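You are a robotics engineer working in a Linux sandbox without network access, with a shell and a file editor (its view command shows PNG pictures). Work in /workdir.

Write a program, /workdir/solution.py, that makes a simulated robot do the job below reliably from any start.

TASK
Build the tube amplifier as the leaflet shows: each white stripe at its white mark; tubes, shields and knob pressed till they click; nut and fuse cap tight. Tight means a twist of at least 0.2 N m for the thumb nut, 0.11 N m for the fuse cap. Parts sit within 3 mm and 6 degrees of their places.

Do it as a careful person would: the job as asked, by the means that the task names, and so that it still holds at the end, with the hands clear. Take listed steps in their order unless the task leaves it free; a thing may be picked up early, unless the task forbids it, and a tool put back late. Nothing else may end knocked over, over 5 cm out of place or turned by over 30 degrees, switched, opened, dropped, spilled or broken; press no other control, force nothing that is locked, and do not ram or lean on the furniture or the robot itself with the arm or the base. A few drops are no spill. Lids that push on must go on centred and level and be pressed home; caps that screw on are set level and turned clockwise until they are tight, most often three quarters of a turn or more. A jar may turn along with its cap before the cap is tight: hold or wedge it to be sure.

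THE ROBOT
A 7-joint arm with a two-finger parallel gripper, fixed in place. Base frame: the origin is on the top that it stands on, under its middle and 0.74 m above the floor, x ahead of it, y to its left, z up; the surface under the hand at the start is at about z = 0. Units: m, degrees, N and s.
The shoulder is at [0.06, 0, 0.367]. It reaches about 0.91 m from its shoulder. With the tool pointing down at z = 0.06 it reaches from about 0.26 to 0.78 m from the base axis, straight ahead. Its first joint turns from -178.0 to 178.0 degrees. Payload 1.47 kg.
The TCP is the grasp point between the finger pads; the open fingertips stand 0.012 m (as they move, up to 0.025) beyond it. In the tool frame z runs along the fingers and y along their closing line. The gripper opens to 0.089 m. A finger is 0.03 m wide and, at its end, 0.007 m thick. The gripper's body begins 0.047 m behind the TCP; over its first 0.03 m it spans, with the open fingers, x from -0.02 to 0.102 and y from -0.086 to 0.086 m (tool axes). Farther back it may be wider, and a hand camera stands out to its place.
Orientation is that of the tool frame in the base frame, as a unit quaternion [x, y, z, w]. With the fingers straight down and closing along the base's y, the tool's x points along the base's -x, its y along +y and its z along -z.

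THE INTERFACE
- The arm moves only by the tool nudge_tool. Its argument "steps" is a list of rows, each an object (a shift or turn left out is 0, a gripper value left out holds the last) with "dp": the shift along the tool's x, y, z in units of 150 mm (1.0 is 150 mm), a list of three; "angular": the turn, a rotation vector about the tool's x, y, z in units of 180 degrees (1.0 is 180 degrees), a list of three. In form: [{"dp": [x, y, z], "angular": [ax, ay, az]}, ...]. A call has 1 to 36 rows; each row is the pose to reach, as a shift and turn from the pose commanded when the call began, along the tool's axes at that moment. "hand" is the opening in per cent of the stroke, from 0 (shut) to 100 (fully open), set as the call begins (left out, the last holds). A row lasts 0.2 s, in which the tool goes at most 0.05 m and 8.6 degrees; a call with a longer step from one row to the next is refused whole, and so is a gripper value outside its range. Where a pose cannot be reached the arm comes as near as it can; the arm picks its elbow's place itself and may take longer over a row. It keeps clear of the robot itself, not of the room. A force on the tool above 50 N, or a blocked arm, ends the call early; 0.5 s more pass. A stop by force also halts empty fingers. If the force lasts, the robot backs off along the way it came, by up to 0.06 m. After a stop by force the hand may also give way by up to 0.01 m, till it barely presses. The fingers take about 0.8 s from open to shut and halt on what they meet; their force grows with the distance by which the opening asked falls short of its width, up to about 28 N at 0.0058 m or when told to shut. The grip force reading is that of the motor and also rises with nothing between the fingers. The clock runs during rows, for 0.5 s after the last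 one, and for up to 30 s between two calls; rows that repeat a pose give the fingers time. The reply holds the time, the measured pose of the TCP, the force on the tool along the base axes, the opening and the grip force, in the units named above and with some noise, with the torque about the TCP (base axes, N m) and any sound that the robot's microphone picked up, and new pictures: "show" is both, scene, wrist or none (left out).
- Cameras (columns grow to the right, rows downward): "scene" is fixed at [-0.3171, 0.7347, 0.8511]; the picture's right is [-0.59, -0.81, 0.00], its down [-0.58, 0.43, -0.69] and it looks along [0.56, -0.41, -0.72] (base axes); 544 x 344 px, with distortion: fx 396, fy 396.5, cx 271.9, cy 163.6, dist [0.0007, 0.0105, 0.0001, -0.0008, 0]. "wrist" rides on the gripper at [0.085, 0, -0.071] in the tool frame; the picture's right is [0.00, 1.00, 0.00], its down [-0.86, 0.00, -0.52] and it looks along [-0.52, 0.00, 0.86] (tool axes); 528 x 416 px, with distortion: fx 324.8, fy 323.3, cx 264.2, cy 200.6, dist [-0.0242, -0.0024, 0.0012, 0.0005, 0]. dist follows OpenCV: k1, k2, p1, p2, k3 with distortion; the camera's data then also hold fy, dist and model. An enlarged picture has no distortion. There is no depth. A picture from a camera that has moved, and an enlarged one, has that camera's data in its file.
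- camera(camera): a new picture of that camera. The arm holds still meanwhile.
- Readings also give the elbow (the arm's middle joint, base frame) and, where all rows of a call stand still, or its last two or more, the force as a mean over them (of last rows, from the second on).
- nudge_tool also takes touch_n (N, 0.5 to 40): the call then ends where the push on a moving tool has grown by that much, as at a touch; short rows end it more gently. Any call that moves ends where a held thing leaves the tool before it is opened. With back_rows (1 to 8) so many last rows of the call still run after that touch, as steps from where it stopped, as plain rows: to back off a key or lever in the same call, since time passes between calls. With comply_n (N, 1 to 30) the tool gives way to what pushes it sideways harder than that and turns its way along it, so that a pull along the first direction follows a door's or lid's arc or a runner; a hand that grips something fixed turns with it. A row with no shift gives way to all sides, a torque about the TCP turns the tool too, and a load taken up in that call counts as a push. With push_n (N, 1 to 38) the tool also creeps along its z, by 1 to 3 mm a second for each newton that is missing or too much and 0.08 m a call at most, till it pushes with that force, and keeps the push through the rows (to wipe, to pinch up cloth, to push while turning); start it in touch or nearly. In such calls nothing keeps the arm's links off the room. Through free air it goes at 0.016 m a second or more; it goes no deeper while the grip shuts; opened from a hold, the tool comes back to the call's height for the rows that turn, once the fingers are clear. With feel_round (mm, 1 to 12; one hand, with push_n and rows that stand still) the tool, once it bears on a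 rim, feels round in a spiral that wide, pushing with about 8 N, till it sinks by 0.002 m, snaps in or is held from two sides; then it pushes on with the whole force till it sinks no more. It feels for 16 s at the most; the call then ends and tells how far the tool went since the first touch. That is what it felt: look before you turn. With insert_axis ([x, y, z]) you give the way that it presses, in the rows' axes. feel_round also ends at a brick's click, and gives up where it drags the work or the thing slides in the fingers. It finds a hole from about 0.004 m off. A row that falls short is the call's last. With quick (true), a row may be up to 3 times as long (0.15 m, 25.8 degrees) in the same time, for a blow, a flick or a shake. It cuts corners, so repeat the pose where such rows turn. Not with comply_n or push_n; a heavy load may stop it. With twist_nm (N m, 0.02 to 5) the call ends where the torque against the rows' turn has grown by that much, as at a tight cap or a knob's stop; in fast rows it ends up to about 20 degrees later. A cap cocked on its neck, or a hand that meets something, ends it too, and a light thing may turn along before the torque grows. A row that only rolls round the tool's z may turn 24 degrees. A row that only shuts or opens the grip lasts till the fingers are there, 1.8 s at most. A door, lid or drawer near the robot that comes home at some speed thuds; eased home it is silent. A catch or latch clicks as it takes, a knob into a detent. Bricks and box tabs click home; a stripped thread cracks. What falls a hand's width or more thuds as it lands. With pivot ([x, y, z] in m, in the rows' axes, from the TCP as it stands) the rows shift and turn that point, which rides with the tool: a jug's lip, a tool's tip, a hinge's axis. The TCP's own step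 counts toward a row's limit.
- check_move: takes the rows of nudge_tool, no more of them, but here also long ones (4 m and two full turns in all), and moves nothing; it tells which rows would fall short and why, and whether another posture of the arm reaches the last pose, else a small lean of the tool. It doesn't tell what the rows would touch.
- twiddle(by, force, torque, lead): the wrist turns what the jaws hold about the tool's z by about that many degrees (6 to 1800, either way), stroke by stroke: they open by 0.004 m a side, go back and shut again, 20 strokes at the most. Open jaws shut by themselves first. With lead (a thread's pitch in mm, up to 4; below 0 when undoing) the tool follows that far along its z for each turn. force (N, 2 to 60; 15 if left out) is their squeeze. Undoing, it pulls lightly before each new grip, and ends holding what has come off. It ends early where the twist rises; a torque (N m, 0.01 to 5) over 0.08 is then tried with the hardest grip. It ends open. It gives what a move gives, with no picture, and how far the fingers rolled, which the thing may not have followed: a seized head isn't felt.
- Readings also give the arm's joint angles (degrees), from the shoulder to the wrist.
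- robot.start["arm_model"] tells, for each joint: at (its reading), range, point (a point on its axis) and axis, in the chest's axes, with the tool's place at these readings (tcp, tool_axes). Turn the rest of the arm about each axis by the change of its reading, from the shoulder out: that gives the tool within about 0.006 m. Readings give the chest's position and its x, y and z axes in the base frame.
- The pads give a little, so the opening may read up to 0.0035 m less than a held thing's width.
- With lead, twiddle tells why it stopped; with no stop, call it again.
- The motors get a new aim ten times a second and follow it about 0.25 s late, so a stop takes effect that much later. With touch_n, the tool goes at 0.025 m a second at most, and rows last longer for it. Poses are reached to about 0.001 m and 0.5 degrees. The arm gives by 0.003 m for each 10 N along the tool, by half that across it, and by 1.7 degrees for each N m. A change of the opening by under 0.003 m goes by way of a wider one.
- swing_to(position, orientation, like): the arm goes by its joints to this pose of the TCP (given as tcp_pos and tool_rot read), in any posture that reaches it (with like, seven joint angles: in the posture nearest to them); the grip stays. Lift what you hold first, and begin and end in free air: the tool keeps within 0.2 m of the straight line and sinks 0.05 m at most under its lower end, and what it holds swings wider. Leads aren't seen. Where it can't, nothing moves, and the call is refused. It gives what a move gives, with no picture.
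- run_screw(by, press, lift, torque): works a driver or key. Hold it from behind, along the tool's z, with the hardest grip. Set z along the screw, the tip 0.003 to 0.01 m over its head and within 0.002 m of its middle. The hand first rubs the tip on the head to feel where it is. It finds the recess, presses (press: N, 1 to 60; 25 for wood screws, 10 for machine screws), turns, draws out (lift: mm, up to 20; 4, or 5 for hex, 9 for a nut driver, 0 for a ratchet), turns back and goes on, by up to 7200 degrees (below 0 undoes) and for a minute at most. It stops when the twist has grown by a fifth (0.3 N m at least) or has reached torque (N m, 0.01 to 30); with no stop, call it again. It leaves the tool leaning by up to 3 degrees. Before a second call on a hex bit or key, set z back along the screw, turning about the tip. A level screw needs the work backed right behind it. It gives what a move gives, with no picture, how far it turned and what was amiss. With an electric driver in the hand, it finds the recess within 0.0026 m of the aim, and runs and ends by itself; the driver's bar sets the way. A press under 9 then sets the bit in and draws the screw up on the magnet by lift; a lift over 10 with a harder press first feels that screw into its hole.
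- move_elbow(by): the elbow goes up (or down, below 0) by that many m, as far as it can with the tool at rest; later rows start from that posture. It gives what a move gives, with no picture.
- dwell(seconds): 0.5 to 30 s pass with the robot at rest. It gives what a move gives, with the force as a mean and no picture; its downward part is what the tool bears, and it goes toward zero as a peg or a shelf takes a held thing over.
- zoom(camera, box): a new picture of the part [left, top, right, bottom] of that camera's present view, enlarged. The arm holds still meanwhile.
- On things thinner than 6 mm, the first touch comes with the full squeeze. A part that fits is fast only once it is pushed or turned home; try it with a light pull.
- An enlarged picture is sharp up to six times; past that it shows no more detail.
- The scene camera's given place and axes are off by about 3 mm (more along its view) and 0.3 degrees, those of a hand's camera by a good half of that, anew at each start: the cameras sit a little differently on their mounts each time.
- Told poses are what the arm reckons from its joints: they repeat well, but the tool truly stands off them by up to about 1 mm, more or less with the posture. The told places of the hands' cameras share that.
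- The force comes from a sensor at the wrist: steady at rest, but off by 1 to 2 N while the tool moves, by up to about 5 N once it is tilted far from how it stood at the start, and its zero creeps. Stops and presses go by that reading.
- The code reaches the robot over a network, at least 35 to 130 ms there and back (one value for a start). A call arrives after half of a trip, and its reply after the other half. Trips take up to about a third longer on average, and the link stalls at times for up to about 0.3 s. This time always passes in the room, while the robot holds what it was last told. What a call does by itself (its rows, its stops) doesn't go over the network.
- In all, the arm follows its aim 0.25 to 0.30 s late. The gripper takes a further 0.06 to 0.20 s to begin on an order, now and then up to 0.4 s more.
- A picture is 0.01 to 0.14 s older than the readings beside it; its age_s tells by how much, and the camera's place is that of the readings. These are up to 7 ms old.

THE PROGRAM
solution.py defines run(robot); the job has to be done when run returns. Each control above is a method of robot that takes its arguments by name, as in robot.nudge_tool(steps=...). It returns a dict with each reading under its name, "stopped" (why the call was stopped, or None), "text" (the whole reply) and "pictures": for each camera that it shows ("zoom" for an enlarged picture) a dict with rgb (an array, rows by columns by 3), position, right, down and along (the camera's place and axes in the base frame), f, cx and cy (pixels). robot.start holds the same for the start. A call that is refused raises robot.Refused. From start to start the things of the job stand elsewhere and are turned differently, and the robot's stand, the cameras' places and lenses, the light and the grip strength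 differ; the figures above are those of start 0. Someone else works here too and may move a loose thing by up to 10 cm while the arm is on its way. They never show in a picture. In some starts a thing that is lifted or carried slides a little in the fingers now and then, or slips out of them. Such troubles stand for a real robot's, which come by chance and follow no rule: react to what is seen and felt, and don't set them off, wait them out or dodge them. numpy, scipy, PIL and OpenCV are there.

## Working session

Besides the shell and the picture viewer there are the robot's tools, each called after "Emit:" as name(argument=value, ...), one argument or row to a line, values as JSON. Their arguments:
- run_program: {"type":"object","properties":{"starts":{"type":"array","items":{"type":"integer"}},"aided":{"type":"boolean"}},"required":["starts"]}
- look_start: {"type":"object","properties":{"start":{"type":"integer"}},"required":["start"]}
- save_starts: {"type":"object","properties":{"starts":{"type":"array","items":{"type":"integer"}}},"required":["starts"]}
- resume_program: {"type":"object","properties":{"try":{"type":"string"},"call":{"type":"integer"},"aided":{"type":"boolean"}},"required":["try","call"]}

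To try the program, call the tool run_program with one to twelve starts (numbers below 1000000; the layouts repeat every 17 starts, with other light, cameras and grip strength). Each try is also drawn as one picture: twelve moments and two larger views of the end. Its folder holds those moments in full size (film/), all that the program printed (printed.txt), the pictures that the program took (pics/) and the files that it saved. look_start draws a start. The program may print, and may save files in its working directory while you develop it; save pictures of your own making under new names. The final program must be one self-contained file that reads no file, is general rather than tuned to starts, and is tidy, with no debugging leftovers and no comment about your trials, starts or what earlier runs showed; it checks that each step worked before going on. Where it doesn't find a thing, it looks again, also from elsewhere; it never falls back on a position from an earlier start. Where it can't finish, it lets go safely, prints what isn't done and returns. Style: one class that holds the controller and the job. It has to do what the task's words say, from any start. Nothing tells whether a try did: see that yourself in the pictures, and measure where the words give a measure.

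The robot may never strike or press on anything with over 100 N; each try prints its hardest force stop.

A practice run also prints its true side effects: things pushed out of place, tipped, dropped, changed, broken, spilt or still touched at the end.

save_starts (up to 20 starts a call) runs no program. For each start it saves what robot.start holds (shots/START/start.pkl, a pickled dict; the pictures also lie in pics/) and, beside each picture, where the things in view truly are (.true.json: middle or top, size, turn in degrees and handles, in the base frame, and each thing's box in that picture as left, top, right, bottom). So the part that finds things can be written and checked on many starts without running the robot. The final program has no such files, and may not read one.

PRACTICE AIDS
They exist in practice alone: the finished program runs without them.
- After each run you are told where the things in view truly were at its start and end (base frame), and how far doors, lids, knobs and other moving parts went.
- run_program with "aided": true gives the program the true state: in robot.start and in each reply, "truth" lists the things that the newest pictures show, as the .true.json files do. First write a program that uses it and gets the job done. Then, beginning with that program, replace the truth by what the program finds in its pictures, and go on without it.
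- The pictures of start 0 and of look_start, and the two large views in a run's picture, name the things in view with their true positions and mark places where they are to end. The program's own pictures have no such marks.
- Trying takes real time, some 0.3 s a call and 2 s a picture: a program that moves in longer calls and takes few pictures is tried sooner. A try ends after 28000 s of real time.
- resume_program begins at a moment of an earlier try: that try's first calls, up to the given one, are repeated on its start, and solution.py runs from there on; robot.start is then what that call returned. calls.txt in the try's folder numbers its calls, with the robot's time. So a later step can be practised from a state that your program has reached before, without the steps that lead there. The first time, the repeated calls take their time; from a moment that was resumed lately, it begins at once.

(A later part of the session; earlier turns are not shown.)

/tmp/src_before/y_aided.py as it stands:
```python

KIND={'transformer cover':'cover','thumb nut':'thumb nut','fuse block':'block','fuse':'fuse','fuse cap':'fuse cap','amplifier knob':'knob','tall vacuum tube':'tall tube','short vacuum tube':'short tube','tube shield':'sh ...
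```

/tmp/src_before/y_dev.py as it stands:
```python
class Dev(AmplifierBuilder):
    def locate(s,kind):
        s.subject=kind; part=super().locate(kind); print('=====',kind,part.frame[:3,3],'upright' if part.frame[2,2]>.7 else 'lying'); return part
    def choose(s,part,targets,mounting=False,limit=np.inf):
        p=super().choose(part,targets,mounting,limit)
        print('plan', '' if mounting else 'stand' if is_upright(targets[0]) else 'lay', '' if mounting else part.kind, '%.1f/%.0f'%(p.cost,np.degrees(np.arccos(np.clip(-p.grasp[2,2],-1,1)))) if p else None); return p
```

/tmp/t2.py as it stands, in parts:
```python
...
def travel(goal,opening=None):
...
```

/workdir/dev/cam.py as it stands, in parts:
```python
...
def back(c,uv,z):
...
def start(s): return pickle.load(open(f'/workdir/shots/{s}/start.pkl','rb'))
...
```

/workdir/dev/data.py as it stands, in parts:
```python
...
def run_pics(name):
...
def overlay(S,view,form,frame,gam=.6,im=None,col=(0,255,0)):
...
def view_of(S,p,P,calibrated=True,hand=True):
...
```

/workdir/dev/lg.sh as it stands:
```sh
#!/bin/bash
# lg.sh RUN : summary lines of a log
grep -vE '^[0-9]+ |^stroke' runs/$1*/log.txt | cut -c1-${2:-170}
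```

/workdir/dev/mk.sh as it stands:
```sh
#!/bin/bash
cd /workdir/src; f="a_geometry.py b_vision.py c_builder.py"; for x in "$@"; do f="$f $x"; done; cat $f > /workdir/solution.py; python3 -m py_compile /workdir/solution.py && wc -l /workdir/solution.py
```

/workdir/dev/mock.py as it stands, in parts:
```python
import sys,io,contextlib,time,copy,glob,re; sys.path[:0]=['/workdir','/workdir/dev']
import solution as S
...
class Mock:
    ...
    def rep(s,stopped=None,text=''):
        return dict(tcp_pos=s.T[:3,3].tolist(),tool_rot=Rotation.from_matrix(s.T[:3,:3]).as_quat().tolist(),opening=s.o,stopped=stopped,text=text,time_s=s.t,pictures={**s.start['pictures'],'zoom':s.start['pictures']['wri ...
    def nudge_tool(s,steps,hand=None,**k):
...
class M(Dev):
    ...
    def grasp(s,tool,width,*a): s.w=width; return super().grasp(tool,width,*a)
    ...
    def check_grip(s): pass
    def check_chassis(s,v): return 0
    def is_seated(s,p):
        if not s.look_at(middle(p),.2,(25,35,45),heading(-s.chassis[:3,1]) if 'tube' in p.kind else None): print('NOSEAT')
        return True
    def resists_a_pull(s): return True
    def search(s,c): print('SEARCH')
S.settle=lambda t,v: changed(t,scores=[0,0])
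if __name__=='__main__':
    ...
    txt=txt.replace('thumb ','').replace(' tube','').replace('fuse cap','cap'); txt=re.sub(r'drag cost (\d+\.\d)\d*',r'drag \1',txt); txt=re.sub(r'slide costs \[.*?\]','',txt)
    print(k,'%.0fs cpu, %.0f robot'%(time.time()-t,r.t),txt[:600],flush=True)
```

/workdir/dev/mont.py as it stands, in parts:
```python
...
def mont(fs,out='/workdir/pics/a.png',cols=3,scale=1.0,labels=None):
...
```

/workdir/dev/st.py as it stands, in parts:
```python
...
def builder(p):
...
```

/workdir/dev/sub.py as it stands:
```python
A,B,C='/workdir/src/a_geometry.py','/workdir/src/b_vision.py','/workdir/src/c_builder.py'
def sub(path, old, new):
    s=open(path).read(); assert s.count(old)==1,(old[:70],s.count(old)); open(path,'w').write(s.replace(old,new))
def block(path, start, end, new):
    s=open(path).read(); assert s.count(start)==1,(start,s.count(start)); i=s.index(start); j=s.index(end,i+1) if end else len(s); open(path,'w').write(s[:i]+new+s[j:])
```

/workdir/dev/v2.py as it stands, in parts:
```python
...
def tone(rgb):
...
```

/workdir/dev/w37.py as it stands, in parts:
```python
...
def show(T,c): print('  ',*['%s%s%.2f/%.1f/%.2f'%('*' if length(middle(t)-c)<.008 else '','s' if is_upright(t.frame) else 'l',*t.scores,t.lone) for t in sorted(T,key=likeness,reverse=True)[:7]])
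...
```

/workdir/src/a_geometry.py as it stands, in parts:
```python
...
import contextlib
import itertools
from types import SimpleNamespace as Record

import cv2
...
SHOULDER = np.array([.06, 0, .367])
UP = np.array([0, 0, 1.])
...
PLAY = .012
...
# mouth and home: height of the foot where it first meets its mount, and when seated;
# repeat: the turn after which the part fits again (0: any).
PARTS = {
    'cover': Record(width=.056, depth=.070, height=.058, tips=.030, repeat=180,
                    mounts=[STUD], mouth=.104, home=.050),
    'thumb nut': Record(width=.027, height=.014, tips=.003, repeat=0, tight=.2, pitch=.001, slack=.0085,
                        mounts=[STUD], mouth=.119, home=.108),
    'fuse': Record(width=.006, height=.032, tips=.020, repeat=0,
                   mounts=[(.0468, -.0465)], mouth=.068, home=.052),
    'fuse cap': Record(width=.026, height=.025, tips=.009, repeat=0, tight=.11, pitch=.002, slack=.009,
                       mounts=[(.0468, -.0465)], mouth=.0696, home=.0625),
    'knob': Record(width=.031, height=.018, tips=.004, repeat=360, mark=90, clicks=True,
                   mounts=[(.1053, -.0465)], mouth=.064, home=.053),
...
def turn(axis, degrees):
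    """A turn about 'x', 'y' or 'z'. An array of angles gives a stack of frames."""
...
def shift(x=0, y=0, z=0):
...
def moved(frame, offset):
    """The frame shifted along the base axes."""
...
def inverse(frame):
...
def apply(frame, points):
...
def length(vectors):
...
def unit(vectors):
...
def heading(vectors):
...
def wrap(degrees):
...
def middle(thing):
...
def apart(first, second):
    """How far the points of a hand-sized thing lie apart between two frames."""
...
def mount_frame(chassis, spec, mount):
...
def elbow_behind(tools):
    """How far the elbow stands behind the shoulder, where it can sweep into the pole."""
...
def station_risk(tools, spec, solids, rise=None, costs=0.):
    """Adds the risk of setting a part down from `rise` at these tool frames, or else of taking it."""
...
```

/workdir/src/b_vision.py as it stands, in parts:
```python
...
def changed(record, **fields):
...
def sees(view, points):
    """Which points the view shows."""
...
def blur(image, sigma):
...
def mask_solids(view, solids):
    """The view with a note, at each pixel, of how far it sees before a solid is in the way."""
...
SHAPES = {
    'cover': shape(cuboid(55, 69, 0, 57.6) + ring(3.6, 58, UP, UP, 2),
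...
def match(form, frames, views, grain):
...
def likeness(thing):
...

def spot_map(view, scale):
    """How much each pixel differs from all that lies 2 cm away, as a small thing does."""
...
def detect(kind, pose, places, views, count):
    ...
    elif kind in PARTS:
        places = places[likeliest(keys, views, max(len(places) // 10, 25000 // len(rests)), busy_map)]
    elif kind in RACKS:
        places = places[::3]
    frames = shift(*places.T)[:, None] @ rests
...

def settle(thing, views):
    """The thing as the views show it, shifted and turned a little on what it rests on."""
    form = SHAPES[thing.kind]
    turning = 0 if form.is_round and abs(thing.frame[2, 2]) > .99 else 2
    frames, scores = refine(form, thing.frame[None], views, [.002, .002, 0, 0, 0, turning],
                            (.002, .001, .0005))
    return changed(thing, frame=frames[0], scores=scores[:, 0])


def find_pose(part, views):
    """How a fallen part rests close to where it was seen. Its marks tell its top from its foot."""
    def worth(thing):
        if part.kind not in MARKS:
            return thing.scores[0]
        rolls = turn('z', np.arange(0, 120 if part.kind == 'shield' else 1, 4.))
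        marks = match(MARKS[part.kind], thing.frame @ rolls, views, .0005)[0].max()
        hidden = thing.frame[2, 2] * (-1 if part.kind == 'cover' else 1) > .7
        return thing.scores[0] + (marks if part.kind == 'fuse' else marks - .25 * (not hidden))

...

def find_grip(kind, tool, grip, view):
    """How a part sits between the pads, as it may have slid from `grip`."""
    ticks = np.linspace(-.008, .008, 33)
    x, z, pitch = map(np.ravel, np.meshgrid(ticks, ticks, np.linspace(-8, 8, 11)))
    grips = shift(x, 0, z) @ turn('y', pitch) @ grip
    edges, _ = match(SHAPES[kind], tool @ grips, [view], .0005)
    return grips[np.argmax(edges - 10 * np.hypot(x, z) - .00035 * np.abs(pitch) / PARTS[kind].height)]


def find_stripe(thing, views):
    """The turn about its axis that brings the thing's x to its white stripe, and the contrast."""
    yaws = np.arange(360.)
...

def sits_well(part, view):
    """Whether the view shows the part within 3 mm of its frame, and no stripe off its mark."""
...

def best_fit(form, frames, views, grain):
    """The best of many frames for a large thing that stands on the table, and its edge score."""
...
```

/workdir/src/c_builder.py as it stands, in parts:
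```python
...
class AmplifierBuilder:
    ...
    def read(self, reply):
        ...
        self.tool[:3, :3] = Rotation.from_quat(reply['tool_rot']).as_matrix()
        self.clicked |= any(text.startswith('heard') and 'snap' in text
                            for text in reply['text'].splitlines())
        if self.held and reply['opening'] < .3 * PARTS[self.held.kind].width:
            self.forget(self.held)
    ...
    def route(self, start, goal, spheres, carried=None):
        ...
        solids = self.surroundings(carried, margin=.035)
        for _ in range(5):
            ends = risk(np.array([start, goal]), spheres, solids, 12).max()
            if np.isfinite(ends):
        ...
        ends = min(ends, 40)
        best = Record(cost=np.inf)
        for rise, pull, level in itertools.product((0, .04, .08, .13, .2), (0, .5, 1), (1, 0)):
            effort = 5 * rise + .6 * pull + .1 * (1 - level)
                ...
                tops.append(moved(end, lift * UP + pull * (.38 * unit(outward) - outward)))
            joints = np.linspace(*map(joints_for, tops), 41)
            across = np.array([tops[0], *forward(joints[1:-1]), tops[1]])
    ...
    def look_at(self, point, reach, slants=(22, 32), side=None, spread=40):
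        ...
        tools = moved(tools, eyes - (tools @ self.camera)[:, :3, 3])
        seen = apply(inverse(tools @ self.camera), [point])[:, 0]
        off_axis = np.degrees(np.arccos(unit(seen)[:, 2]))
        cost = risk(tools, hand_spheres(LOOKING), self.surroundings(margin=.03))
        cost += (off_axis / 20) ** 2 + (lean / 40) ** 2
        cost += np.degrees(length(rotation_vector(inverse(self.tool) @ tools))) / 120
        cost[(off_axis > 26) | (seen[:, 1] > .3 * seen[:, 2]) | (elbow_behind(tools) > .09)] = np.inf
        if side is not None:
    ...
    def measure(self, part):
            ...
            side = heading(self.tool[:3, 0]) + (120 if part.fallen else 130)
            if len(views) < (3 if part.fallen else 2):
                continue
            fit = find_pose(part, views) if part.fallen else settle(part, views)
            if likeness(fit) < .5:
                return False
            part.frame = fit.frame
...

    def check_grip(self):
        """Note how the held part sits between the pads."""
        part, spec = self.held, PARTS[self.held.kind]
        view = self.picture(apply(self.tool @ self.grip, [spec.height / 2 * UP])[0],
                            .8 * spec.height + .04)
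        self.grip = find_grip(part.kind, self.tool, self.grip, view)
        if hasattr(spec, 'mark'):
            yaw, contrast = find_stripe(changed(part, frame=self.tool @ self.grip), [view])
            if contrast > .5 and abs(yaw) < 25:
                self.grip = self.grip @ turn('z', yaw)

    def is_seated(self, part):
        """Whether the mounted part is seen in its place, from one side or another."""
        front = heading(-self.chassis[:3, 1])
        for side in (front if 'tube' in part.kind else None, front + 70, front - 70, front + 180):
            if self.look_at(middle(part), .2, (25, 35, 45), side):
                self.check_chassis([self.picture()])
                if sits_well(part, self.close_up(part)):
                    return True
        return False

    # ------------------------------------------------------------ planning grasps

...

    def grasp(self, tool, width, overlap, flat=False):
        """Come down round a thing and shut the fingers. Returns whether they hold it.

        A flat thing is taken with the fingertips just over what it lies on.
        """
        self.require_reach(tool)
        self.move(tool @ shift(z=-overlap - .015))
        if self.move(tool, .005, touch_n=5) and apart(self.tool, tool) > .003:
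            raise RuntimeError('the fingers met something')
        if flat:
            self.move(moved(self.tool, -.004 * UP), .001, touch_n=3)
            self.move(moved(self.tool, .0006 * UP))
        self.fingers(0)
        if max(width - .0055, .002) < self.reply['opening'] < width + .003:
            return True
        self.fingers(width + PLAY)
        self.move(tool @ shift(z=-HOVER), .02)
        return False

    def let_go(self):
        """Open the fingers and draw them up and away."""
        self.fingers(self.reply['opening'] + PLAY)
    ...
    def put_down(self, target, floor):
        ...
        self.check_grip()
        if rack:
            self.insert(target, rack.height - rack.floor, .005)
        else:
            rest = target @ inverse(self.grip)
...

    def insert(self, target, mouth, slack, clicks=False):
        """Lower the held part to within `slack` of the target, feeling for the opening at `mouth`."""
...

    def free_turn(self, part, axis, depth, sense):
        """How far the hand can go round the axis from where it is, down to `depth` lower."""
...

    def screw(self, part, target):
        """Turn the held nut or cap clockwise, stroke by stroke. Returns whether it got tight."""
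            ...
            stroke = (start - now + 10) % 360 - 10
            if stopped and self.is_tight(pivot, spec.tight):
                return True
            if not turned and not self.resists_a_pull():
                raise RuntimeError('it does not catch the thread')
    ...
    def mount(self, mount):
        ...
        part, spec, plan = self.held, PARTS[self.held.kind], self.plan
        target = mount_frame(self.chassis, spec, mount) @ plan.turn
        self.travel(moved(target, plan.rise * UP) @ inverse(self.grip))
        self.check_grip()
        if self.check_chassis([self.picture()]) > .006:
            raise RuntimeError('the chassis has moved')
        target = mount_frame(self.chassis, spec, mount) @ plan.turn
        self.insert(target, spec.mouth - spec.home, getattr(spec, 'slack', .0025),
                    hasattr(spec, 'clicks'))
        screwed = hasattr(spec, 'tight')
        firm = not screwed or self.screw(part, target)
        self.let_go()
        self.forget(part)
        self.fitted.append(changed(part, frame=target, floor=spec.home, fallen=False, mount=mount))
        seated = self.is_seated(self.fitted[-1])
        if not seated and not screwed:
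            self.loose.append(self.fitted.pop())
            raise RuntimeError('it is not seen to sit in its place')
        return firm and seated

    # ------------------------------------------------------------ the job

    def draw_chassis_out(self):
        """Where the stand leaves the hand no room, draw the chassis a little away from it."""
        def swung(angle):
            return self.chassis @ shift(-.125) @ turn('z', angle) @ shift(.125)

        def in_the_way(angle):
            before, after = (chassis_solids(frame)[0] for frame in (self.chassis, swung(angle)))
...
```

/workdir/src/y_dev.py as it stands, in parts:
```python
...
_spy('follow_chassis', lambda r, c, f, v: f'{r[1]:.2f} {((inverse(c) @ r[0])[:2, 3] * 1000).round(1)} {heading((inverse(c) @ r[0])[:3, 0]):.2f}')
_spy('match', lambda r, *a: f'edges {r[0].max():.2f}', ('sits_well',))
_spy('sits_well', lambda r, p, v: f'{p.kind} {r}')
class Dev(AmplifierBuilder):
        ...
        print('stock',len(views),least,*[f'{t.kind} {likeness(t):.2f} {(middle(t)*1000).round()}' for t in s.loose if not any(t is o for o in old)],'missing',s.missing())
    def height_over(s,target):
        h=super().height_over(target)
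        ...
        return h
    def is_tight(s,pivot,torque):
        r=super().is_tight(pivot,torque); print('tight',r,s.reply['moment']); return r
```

```bash
cd /workdir; cp -r src dev/src_bak_0200; grep -A6 "===== knob" runs/031_start137/log.txt | grep -v "^[0-9]"; grep "check_grip stripe" runs/031_start137/log.txt | head -1; python3 - <<'E'
import sys; sys.path[:0]=['/workdir/dev']
from sub import *
sub(A,"import itertools\n","import itertools\nimport re\n")
block(B,"def find_grip(","def find_stripe(",'''def find_grip(kind, tool, grip, view):
    """How a part sits between the pads, as it may have slid from `grip`."""
    x, z, pitch = map(np.ravel, np.meshgrid(np.linspace(-.01, .01, 41), np.linspace(-.008, .02, 57),
                                            np.linspace(-8, 8, 11)))
    grips, slide = shift(x, 0, z) @ turn('y', pitch) @ grip, np.hypot(x, z)
    edges, _ = match(SHAPES[kind], tool @ grips, [view], .0005)
    doubt = np.minimum(15 * slide, .03) + slide + .00035 * np.abs(pitch) / PARTS[kind].height
    return grips[np.argmax(edges - doubt)]


''')
block(B,"def sits_well(","def best_fit(",'''def judge_seat(part, view):
    """Whether the view shows the part within 3 mm of its frame, and how far it is turned from it.

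    The turn is None where the part has a stripe that the view does not show.
    """
    offsets = np.array(list(itertools.product(np.linspace(-1, 1, 7), repeat=3))) * [.0015, .0015, .003]
    frames = moved(part.frame, offsets)
    edges, _ = match(FUSE_END if part.kind == 'fuse' else SHAPES[part.kind], frames, [view], .0006)
    yaw, contrast = 0, 1
    if hasattr(PARTS[part.kind], 'mark'):
        best = frames[np.argmax(edges - 15 * length(offsets))]
        yaw, contrast = find_stripe(changed(part, frame=best), [view])
    return edges.max() > SEATED[part.kind], yaw if contrast > .3 else None


''')
block(B,"def settle(","def find_pose(",'''def settle(thing, views):
    """The thing as the views show it, shifted and turned a little on what it rests on."""
    form = SHAPES[thing.kind]
    turning = 0 if form.is_round and abs(thing.frame[2, 2]) > .99 else 2
    frames, scores = refine(form, thing.frame[None], views, [.002, .002, 0, 0, 0, turning],
                            (.002, .001, .0005))
    return changed(thing, frame=frames[0], scores=scores[:, 0])


def find_lean(part, views):
    """The part as it leans on something, where the views clearly show that; else as it is."""
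    frames, scores = refine(SHAPES[part.kind], part.frame[None], views, [.003, .003, .002, 6, 6, 4],
                            (.004, .003, .002, .001, .0005))
    leaning = changed(part, frame=frames[0], scores=scores[:, 0])
    return leaning if likeness(leaning) > max(likeness(part) + .2, .75) else part


''')
sub(C,'''        self.clicked |= any(text.startswith('heard') and 'snap' in text
                            for text in reply['text'].splitlines())
''','''        for sound in re.findall('snap|pop', ' '.join(re.findall('heard: .*', reply['text']))):
            self.clicked = sound == 'snap'
''')
block(C,"        best = Record(cost=np.inf)\n","            joints = np.linspace(*map",'''        best, inward = Record(cost=np.inf), unit((self.chassis[:3, 3] - SHOULDER) * [1, 1, 0])
        for (pull, swerve), rise, level in itertools.product(
                ((0, 0), (.5, 0), (1, 0), (0, .25), (0, .5)), (0, .04, .08, .13, .2), (1, 0)):
            effort = 5 * rise + .6 * pull + 3 * swerve + .1 * (1 - level)
            if effort >= best.cost:
                continue
            tops = []
            for end in (start, goal):
                outward = (end[:3, 3] - SHOULDER) * [1, 1, 0]
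                aside = pull * (.38 * unit(outward) - outward) + swerve * (.38 * inward - outward)
                lift = rise + level * (max(start[2, 3], goal[2, 3]) - end[2, 3])
                tops.append(moved(end, lift * UP + aside))
''')
sub(C,'''        seen = apply(inverse(tools @ self.camera), [point])[:, 0]
        off_axis = np.degrees(np.arccos(unit(seen)[:, 2]))
''','''        right, down, along = unit(apply(inverse(tools @ self.camera), [point])[:, 0]).T
        off_axis, by_fingers = np.degrees(np.arccos(along)), down > np.where(abs(right) < .18, .29, .04)
''')
sub(C,"cost[(off_axis > 26) | (seen[:, 1] > .3 * seen[:, 2]) | (elbow_behind(tools) > .09)] = np.inf","cost[(off_axis > 26) | by_fingers | (elbow_behind(tools) > .09)] = np.inf")
sub(C,'''        for _ in range(5):
            tube =''','''        for attempt in range(5):
            tube =''')
sub(C,'''            if len(views) < (3 if part.fallen else 2):
                continue
            fit = find_pose(part, views) if part.fallen else settle(part, views)
            if likeness(fit) < .5:
''','''            if len(views) < (1 if attempt == 4 else 3 if part.fallen else 2):
                continue
            fit = find_pose(part, views) if part.fallen else settle(part, views)
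            if likeness(fit) < .75 and len(views) > 1:
                fit = find_lean(fit, views)
            if likeness(fit) < .5:
''')
block(C,"    def check_grip(self):","    # ------------------------------------------------------------ planning grasps",'''    def check_grip(self):
        """Note how the held part sits between the pads."""
        part = changed(self.held, frame=self.tool @ self.grip)
        view = self.picture(middle(part), .8 * PARTS[part.kind].height + .04)
        self.grip = find_grip(part.kind, self.tool, self.grip, view)

    def seat_error(self, part):
        """How far the mounted part is turned from its mark. None where it is not seen in place."""
        front, error = heading(-self.chassis[:3, 1]), None
        looks = [(None, .2), (front + 70, .2), (front - 70, .2), (front + 180, .2)]
        if 'tube' in part.kind:
            looks = [(front, .2), (front + 20, .16), (front - 20, .26), (front + 180, .2)]
        for side, reach in looks:
            if self.look_at(middle(part), reach, (16, 25, 35, 45), side):
                self.check_chassis([self.picture()])
                seated, yaw = judge_seat(part, self.close_up(part))
                if seated and yaw is not None:
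                    return yaw
                error = 0 if seated else error
        return error

''')
block(C,"    def grasp(self, tool","    def let_go(",'''    def grasp(self, tool, width, overlap, flat=False):
        """Come down round a thing and shut the fingers. Returns whether they hold it.

        A flat thing is taken with the fingertips just over what it lies on.
        """
        over = self.tool
        self.require_reach(tool)
        self.move(moved(tool, (overlap + .015) * unit((over - tool)[:3, 3])))
        if self.move(tool, .005, touch_n=5) and apart(self.tool, tool) > .003:
            raise RuntimeError('the fingers met something')
        if flat:
            self.move(moved(self.tool, -.004 * UP), .001, touch_n=3)
            self.move(moved(self.tool, .0006 * UP))
        self.fingers(0)
        if max(width - .0055, .002) < self.reply['opening'] < width + .003:
            return True
        self.fingers(width + PLAY)
        self.move(over, .02)
        return False

''')
sub(C,'''        if rack:
            self.insert(target, rack.height - rack.floor, .005)
''','''        if rack:
            self.find_hole(target, rack.height - rack.floor)
''')
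block(C,"    def insert(self","    def free_turn(",'''    def approach(self, target, mouth):
        """Bring the held part down close over the opening, which lies `mouth` above the target."""
        home = target @ inverse(self.grip)
        self.require_reach(home)
        self.move(moved(home, (mouth + .016) * UP))
        self.move(moved(home, (mouth + .007) * UP), touch_n=6)

    def lower(self, target, mouth):
        """Lower the held part, upright from `mouth` on, until it is at the target or touches."""
        home, self.clicked = target @ inverse(self.grip), False
        self.follow([self.tool, moved(home, (mouth + .002) * UP), moved(home, -.002 * UP)],
                    .002 if mouth < .03 else .004, touch_n=4)

    def find_hole(self, target, mouth):
        """Stand the held part in a hole of a rack. That is light, so it is only tapped."""
        self.approach(target, mouth)
        for attempt in range(16):
            place = moved(target, .0008 * attempt ** .5 * turn('z', 137.5 * attempt)[:3, 0])
            if attempt:
                self.move(moved(place, (mouth + .004) * UP) @ inverse(self.grip))
            self.lower(place, mouth)
            if self.height_over(target) < .005:
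                return
        raise RuntimeError('it does not go into the rack')

    def press_home(self, target, mouth):
        """Lower the held part, feeling for the opening, until it clicks or else is deep enough."""
        spec = PARTS[self.held.kind]
        self.lower(target, mouth)
        for push in (8, 12, 16, None):
            if self.height_over(target) < spec.slack if hasattr(spec, 'slack') else self.clicked:
                return
            if push:
                self.read(self.robot.nudge_tool(steps=[{}] * 3, push_n=push, feel_round=3,
                                                insert_axis=(-UP @ self.tool[:3, :3]).tolist()))
        raise RuntimeError('it does not go in')

    def unplug(self, part, error):
        """Take a seated part that is turned by `error`, draw it up a little and turn it back."""
        spec, target = PARTS[part.kind], part.frame
        part.frame = target @ turn('z', error)
        tools = target @ turn('z', error * np.array([[.5, -.5], [1, 0], [0, -1]])) @ self.plan.grasp
        costs = station_risk(tools, spec, self.surroundings(part), self.plan.rise).max(1)
        if abs(error) > 30 or not np.isfinite(costs.min()):
            raise RuntimeError('its stripe is off the mark')
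        tool = tools[costs.argmin(), 0]
        self.travel(moved(tool, self.plan.rise * UP), spec.width + PLAY)
        if not self.grasp(tool, spec.width, spec.height - spec.tips):
            raise RuntimeError('the fingers did not close on it')
        self.held, self.grip = part, inverse(self.tool) @ part.frame
        self.move(moved(self.tool, .0065 * UP), .002)
        if self.clicked:
            raise RuntimeError('it does not come loose')
        self.move(moved(target, .0065 * UP) @ inverse(self.grip), angle=4)

''')
block(C,"    def is_tight(","    def screw(",'''    def twist(self, pivot):
        """The clockwise torque of the hand about the upright line through the pivot."""
        lever = apply(self.tool, [pivot])[0] - self.tool[:3, 3]
        return self.reply['moment'][2] - np.cross(lever, self.reply['contact_force'])[2]

    def tighten(self, pivot, torque):
        """Turn on in small steps, toward well over this torque. Returns the greatest one felt."""
        felt = 0
        for step in range(12):
            self.roll(pivot, -1.5)
            felt = max(felt, self.twist(pivot))
            if felt > 1.1 * torque + .02 or step > 1 and felt < .5 * torque:
                break
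        return felt

''')
sub(C,'''            if stopped and self.is_tight(pivot, spec.tight):
                return True
''','''            # Weak fingers slide at little more than the torque that is asked for.
            if ((stopped or self.twist(pivot) > .6 * spec.tight)
                    and self.tighten(pivot, spec.tight) >= (.9 if stopped else 1) * spec.tight):
                return True
''')
block(C,"        target = mount_frame(self.chassis, spec, mount) @ plan.turn\n        self.insert(","    # ------------------------------------------------------------ the job",'''        target = mount_frame(self.chassis, spec, mount) @ plan.turn
        self.approach(target, spec.mouth - spec.home)
        self.press_home(target, spec.mouth - spec.home)
        if hasattr(spec, 'tight'):
            tight = self.screw(part, target)
            return self.leave(part, target, mount) is not None and tight
        for allowed in (3.5, 3.5, 4.5, 5.5):
            error = self.leave(part, target, mount)
            if error is not None and abs(error) < allowed and (self.clicked or hasattr(spec, 'slack')):
                return True
            part = self.fitted.pop()
            self.loose.append(part)
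            if error is None or allowed > 5:
                break
            target = part.frame
            self.unplug(part, error)
            self.press_home(target, .003)
        raise RuntimeError('it is not seen to sit in its place')

    def leave(self, part, target, mount):
        """Let go of the mounted part and look at it. Returns its seat error."""
        self.let_go()
        self.forget(part)
        self.fitted.append(changed(part, frame=target, floor=target[2, 3], fallen=False, mount=mount))
        return self.seat_error(self.fitted[-1])

''')
sub(A,"""# repeat: the turn after which the part fits again (0: any).""","""# repeat: the turn after which the part fits again (0: any); mark: where its stripe has to point;
# slack: for a part that does not click, how far over its home it counts as put on.""")
sub(A,"tips=.030, repeat=180,\n","tips=.030, repeat=180, slack=.0025,\n")
sub(A,"tips=.020, repeat=0,\n","tips=.020, repeat=0, slack=.0025,\n")
s=open(A).read().replace(" clicks=True,",""); open(A,'w').write(s)
Y='/workdir/src/y_dev.py'
sub(Y,"_spy('match', lambda r, *a: f'edges {r[0].max():.2f}', ('sits_well',))\n_spy('sits_well', lambda r, p, v: f'{p.kind} {r}')","_spy('match', lambda r, *a: f'edges {r[0].max():.2f}', ('judge_seat',))\n_spy('judge_seat', lambda r, p, v: f'{p.kind} {r[0]} {r[1] and round(r[1], 1)} az {wrap(heading(v.frame[:3, 3] - p.frame[:3, 3]) - heading(p.frame[:3, 0])):.0f}'); _spy('find_lean', _fit)")
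block(Y,"    def height_over(",None,'''    def where(s,target): print('height',s.held.kind,round(s.height_over(target)*1000,1),s.clicked,((s.tool@s.grip-target)[:2,3]@s.chassis[:2,:2]*1000).round(1))
    def lower(s,target,mouth): super().lower(target,mouth); s.where(target)
    def press_home(s,target,mouth):
        n=s.reply['time_s']
        try: super().press_home(target,mouth)
        finally:
            if s.held and 'first touch' in s.reply['text']: s.where(target)
    def tighten(s,pivot,torque):
        r=super().tighten(pivot,torque); print('tight',round(r,3),s.reply['moment'],s.reply['finger_force']); return r
    def unplug(s,part,error): print('UNPLUG',part.kind,round(error,1)); super().unplug(part,error)
''')
M='/workdir/dev/mock.py'
block(M,"    def is_seated(s,p):","    def resists_a_pull",'''    def close_up(s,p): return Record(frame=s.tool@s.camera)
    def picture(s,*a): return None
''')
sub(M,"S.settle=lambda","""def _seat(p,v):
    az=wrap(heading(v.frame[:3,3]-middle(p))-heading(p.frame[:3,0]))
    if 'tube' not in p.kind: return True,0
    if abs(az)>30: print('az%.0f'%az)
    return True,0 if abs(az)<45 else None
S.judge_seat=_seat
S.settle=lambda""")
sub(M,"contact_force=[0,0,0],","contact_force=[0,0,0],finger_force=0,")
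sub(M,"moment=[0,0,.5]","moment=[0,0,.5*(s.turns==0)]")
E
dev/mk.sh y_aided.py y_dev.py; sed -i 's/txt\[:600\]/txt[:int(os.environ.get("W",600))]/' dev/mock.py; time bash dev/mall.sh | sed -E 's/ [0-9.]+\/[0-9]+//g' | cut -c1-330
```

```text
===== knob [ 0.1931 -0.2324 -0.    ] upright
plan   4.5/16
check_grip stripe -0.8 0.53
2085 /workdir/solution.py
0 17s cpu, 429 robot | cover | nut | fuse | cap | knob | tall | tall stand tall | tall | short | short | shield | shield All done. 
1 21s cpu, 430 robot | cover | nut | fuse | cap | knob | tall stand tall | tall | tall stand tall | tall | short | short | shield | shield All done. 
2 21s cpu, 479 robot | cover | nut | fuse | cap | knob | tall stand tall | tall az-31 | tall stand tall | tall | short | short | shield | shield All done. 
3 20s cpu, 448 robot | cover | nut | fuse | cap | knob | tall | tall stand tall | tall | short | short | shield | shield All done. 
4 18s cpu, 421 robot | cover | nut | fuse | cap | knob | tall | tall | short | short | shield | shield All done. 
5 26s cpu, 473 robot | cover | nut | fuse | cap | knob | tall stand tall None lay tall None stand shield | tall stand tall | tall | tall stand tall | tall | short | short | shield | shield All done. 
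6 19s cpu, 448 robot | cover | nut | fuse | cap | knob | tall | tall stand tall | tall | short | short | shield | shield All done. 
7 17s cpu, 445 robot | cover | nut | fuse | cap | knob | tall | tall stand tall | tall | short | short | shield | shield All done. 
8 19s cpu, 475 robot | cover | nut | fuse | cap | knob | tall stand tall | tall | tall stand tall | tall | short | short stand short | short | shield | shield All done. 
9 27s cpu, 535 robot stand nut | cover | nut | fuse | cap | knob None stand knob | knob | tall | tall stand tall None lay tall | tall stand tall | tall | short az33 | short | shield | shield All done. 
10 22s cpu, 450 robot | cover | nut | fuse | cap | knob | tall | tall stand tall | tall | short | short stand short | short | shield | shield All done. 
11 22s cpu, 443 robot | cover | nut | fuse | cap | knob None stand knob | knob | tall | tall stand tall | tall | short | short | shield | shield All done. 
12 22s cpu, 454 robot | cover | nut | fuse | cap | knob | tall stand tall | tall | tall stand tall | tall | short | short | shield | shield All done. 
13 23s cpu, 539 robot stand cap | cover | nut | fuse | cap | knob | tall stand tall | tall | tall stand tall | tall | short | short stand short | short | shield | shield All done. 
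14 22s cpu, 425 robot | cover | nut | fuse None stand fuse None None stand fuse None None stand fuse None | cap | knob | tall | tall stand tall | tall | short | short | shield | shield All done. 
15 23s cpu, 467 robot | cover | nut | fuse | cap | knob | tall stand tall | tall | tall stand tall None lay tall | tall stand tall | tall | short | short | shield | shield All done. 
16 33s cpu, 487 robot | cover | nut | fuse | cap | knob None stand knob | knob | tall stand tall None lay tall None stand shield | tall stand tall | tall | tall stand tall | tall | short | short | shield | shield All done. 
real	3m15.738s
user	6m12.307s
sys	0m0.747s
```

```bash
cd /workdir; python3 - <<'E'
import sys; sys.path[:0]=['/workdir/dev']
from sub import *
sub(C,'''        looks = [(None, .2), (front + 70, .2), (front - 70, .2), (front + 180, .2)]
        if 'tube' in part.kind:
            looks = [(front, .2), (front + 20, .16), (front - 20, .26), (front + 180, .2)]
        for side, reach in looks:
            if self.look_at(middle(part), reach, (16, 25, 35, 45), side):
''','''        sides = front + np.array([0, 0, 25, -25, 180] if 'tube' in part.kind else [70, -70, 180, 0])
        for attempt, side in enumerate(sides):
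            if self.look_at(middle(part), .2, (16, 22) if attempt % 2 else (25, 35, 45),
                            side if attempt or 'tube' in part.kind else None):
''')
E
dev/mk.sh y_aided.py; bash dev/lg.sh 031_start143 | head -16 | cut -c1-420; cat > dev/t9.py <<'E'
from st import *
P=run_pics('031_start143')
W=[p for p in P if p['who'].endswith('sweep') and 'survey' in p['who']]
mount=[p for p in P if p['n']>W[-1]['n']][0]
st=pickle.loads(mount['state'])
t=[t for p in W for t in p['truth'] if 'cover' in t['name']]; print(t[0],len(t),len(W))
f=shift(*t[0]['centre'][:2])@turn('z',t[0]['yaw'])
ims=[]
b=builder(mount); b.loose=[]
for p in W:
    p['mount']=mount['mount']; v=mask_solids(view_of(S,p,P),b.surroundings())
    if sees(v,[t[0]['centre']])[0] or any('cover' in x['name'] for x in p['truth']): ims.append(overlay(S,v,SHAPES['cover'],f)); print(p['n'],match(SHAPES['cover'],f[None],[v],.001).ravel())
pl=b.resting_places(); print(length(pl-f[:3,3]).min(), apply(inverse(b.table),[f[:3,3],SHOULDER]), apply(inverse(b.leaflet),[f[:3,3]]))
mont(ims[:6])
E
python3 dev/t9.py
```

```text
2048 /workdir/solution.py
survey 0.81 [ 5.  11.2] 0.83
stock 14 0.65 block 1.07 [ 267. -170.    7.] holder 0.88 [353. 288.   9.] tall tube 1.11 [387. 324.  56.] short tube 1.06 [388. 253.  42.] tall tube 1.05 [210. 284.  18.]
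stock 6 0.75 missing ['cover']
stock 12 0.7 missing ['cover']
stock 14 0.58 cover 0.81 [ 385. -170.   28.] missing []
check_chassis 0.93 [-1.1 -4.7] -1.44
measure cover [0.8062 0.853 ] like 0.98 moved [ 28.7  -5.5 -28. ] axis [0. 0. 1.]
===== cover [ 0.3848 -0.1702  0.    ] upright
plan   0.3/8
check_place cover [0.6173 0.6667] like 0.75 moved [-0.3  0.2  0. ] axis [0. 0. 1.]
check_grip cover [ 0.   0.  -0.5] [-0. -0. -0.]
check_chassis 0.61 [-0.3 -0.2] 0.13
height cover 0.3 False [0.3 0.2]
check_chassis 0.52 [-0.3 -0.4] -0.17
sits_well edges 0.59
is_seated cover True
{'name': 'transformer cover', 'centre': [0.384, -0.17, 0.029], 'size': [0.056, 0.07, 0.058], 'yaw': 167.0, 'tilt': 0, 'foot_top_z': [0.0, 0.058]} 14 14
23 [0. 0.]
27 [0. 0.]
31 [0.59  0.667]
35 [0. 0.]
38 [0. 0.]
42 [0. 0.]
45 [0. 0.]
49 [0.587 0.667]
52 [0.216 0.   ]
55 [0. 0.]
57 [0. 0.]
59 [0. 0.]
61 [0. 0.]
65 [0.432 0.5  ]
0.00040057627079083494 [[ 0.238  0.11  -0.   ]
 [ 0.054 -0.207  0.367]] [[ 0.253 -0.163 -0.   ]]
```

View /workdir/pics/a.png

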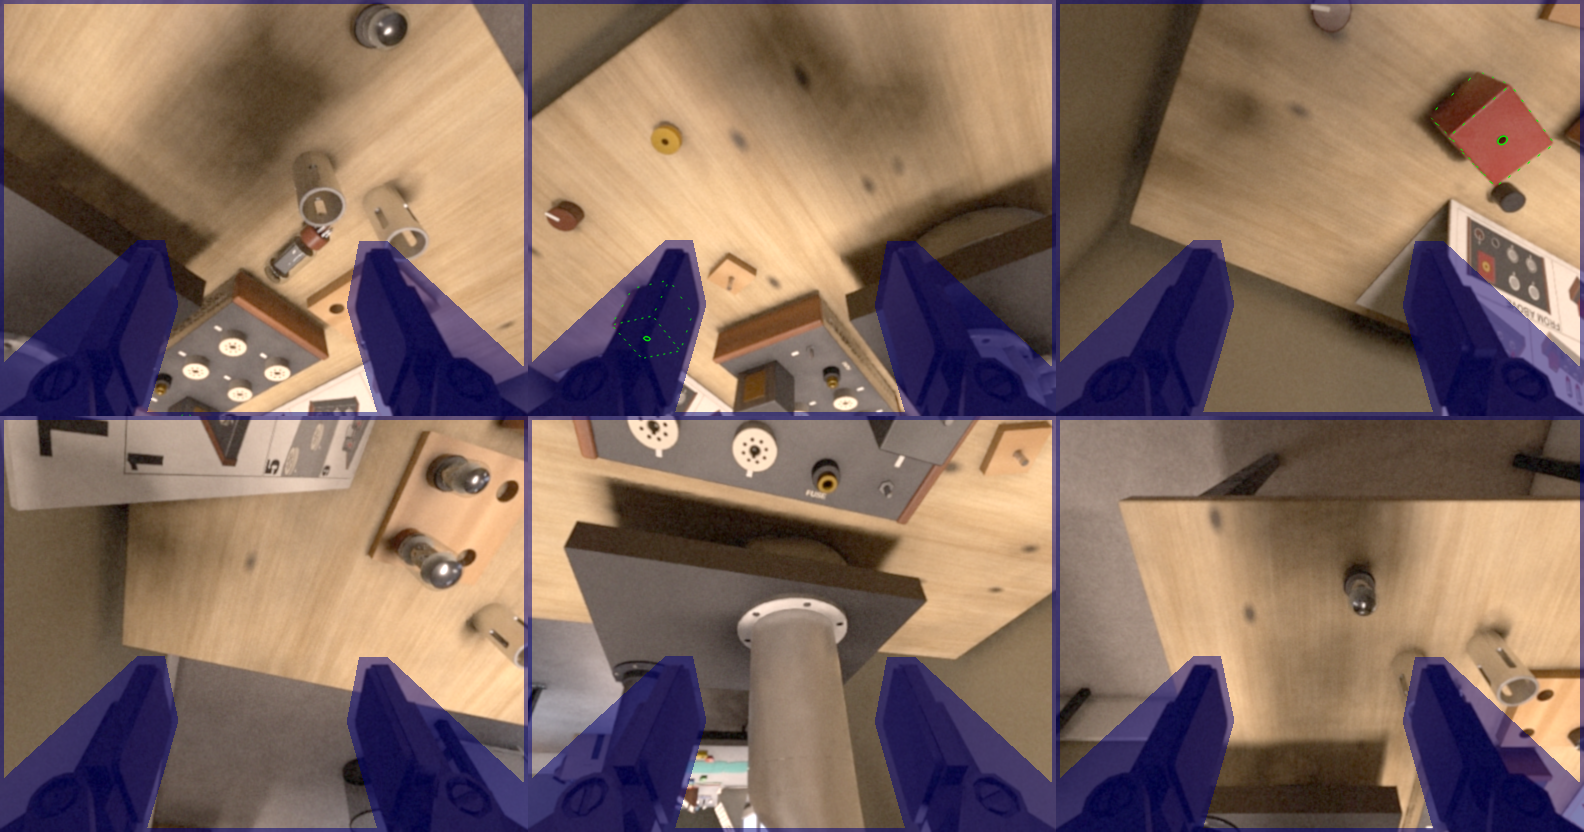

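```bash
cd /workdir; cat > dev/t10.py <<'E'
from st import *
import time
for r in sorted(glob.glob('/workdir/runs/031*')):
    P=run_pics(os.path.basename(r))
    W=[p for p in P if p['who'].endswith('sweep') and 'survey' in p['who']]
    mount=[p for p in P if p['n']>W[-1]['n']][0]
    b=builder(mount); b.loose=[]; V=[]
    for p in W: p['mount']=mount['mount']; V.append(mask_solids(view_of(S,p,P),b.surroundings()))
    pl=b.resting_places(); pl=pl[pl[:,2]<.005]; out=[]
    T={}
    for p in W:
        for t in p['truth']:
            k=KIND.get(t['name'])
            if k in PARTS and k!='fuse' and t['foot_top_z'][0]<.003: T[k,round(t['centre'][0],2),round(t['centre'][1],2)]=t
    for (k,_,_),t in T.items():
        pose='standing' if t['tilt']<20 else 'lying'; form=SHAPES[k]; rests=resting_frames(k,pose); keys=pl+apply(rests[0],[form.key*UP])
        if pose=='lying': continue
        order=likeliest(keys,V,len(pl),busy_map); d=length(pl[order][:,:2]-t['centre'][:2]); txt=f'{k} {np.argmax(d<.004)}/{max(len(pl)//10,25000//len(rests))}'
        if k=='cover':
            order=likeliest(keys,V,len(pl),lambda view,scale:blur(view.tone[...,0]+view.tone[...,1],.011*scale)); d=length(pl[order][:,:2]-t['centre'][:2]); txt+=f' red {np.argmax(d<.004)}'
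            order=likeliest(keys,V,len(pl),lambda view,scale:blur(view.tone[...,0],.011*scale)); d=length(pl[order][:,:2]-t['centre'][:2]); txt+=f' {np.argmax(d<.004)}'
        out.append(txt)
    print(r[-3:],len(pl),[o for o in out if 'cover' in o],max(int(o.split()[-1].split('/')[0]) for o in out if 'cover' not in o))
E
python3 dev/t10.py
```

```text
136 34140 ['cover 3761/3414 red 8 18'] 2045
137 33423 ['cover 6484/3342 red 17 19'] 3201
138 35666 ['cover 5255/3566 red 7 17'] 3863
139 35657 ['cover 3306/3565 red 5 7'] 4922
140 34087 ['cover 2777/3408 red 5 21'] 2939
141 34874 ['cover 2384/3487 red 13 21'] 3068
142 33405 ['cover 4447/3340 red 18 34'] 2568
143 34926 ['cover 5900/3492 red 2 12'] 2730
```

```bash
cd /workdir; python3 - <<'E'
import sys; sys.path[:0]=['/workdir/dev']
from sub import *
sub(B,'''def spot_map(view, scale):''','''def red_map(view, scale):
    """How much redder than wood the surroundings of each pixel are."""
    return blur(view.tone[..., 0] + view.tone[..., 1] - sum(view.wood), .011 * scale)


def spot_map(view, scale):''')
sub(B,'''        places = places[likeliest(keys, views, max(len(places) // 10, 25000 // len(rests)), busy_map)]
''','''        places = places[likeliest(keys, views, max(len(places) // 10, 25000 // len(rests)),
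                                  red_map if kind == 'cover' else busy_map)]
''')
E
dev/mk.sh y_aided.py; cat > dev/t10.py <<'E'
from st import *
import time
for r in sorted(glob.glob('/workdir/runs/031*')):
    P=run_pics(os.path.basename(r))
    W=[p for p in P if p['who'].endswith('sweep') and 'survey' in p['who']]
    mount=[p for p in P if p['n']>W[-1]['n']][0]
    b=builder(mount); b.loose=[]; V=[]
    for p in W: p['mount']=mount['mount']; V.append(mask_solids(view_of(S,p,P),b.surroundings()))
    pl=b.resting_places(); pl=pl[pl[:,2]<.005]; out=[]
    T={}
    for p in W:
        for t in p['truth']:
            k=KIND.get(t['name'])
            if k in PARTS and k!='fuse' and t['foot_top_z'][0]<.003: T[k,round(t['centre'][0],2),round(t['centre'][1],2)]=t
    for (k,_,_),t in T.items():
        pose='standing' if t['tilt']<20 else 'lying'
        if pose=='lying' or k=='cover':
            f=min(detect(k,pose,pl,V,8),key=lambda x:length(middle(x)-t['centre'])-.01*likeness(x)); 
            form=SHAPES[k]; keys=pl+apply(resting_frames(k,pose)[0],[form.key*UP]); order=likeliest(keys,V,len(pl),red_map if k=='cover' else busy_map); d=length(pl[order][:,:2]-apply(f.frame,[form.key*UP])[0,:2])
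            out.append(f"{k} {likeness(f):.2f} err {1000*length(middle(f)-t['centre']):.0f} rank {np.argmax(d<.004)}")
    print(r[-3:],out)
E
python3 dev/t10.py
```

```text
2054 /workdir/solution.py
136 ['cover 1.09 err 0 rank 6', 'tall tube 1.17 err 1 rank 131']
137 ['cover 1.05 err 1 rank 17', 'tall tube 0.98 err 2 rank 151', 'tall tube 1.06 err 2 rank 51']
138 ['cover 1.00 err 1 rank 7', 'tall tube 0.98 err 1 rank 44', 'tall tube 1.00 err 1 rank 58']
139 ['cover 0.99 err 1 rank 5', 'tall tube 1.02 err 1 rank 86']
140 ['cover 0.92 err 1 rank 5']
141 ['cover 1.04 err 0 rank 13', 'tall tube 0.83 err 1 rank 495', 'tall tube 1.23 err 1 rank 31']
142 ['cover 1.01 err 1 rank 19', 'tall tube 1.16 err 1 rank 29']
143 ['cover 0.95 err 1 rank 2', 'tall tube 1.04 err 1 rank 1069']
```

```bash
cd /workdir; cat > src/y_twist.py <<'E'

class Dev(Dev):
    def check_grip(s):
        super().check_grip()
        if not hasattr(s,'rnd'): s.rnd=np.random.default_rng(int(s.robot.start['pictures']['wrist']['rgb'].astype(int).sum()))
        if hasattr(PARTS[s.held.kind],'mark') and sys._getframe(1).f_code.co_name=='mount' and s.rnd.random()<.4:
            e=s.rnd.uniform(4.5,10)*s.rnd.choice([-1,1]); s.grip=s.grip@turn('z',e); print('INJECT',s.held.kind,round(e,1))
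E
dev/mk.sh y_aided.py y_dev.py y_twist.py z_log.py; rm -rf runs/029* runs/030*; df -h /workdir | tail -1
```

```text
2140 /workdir/solution.py
/dev/vda        252G  3.7G   78G   5% /
```

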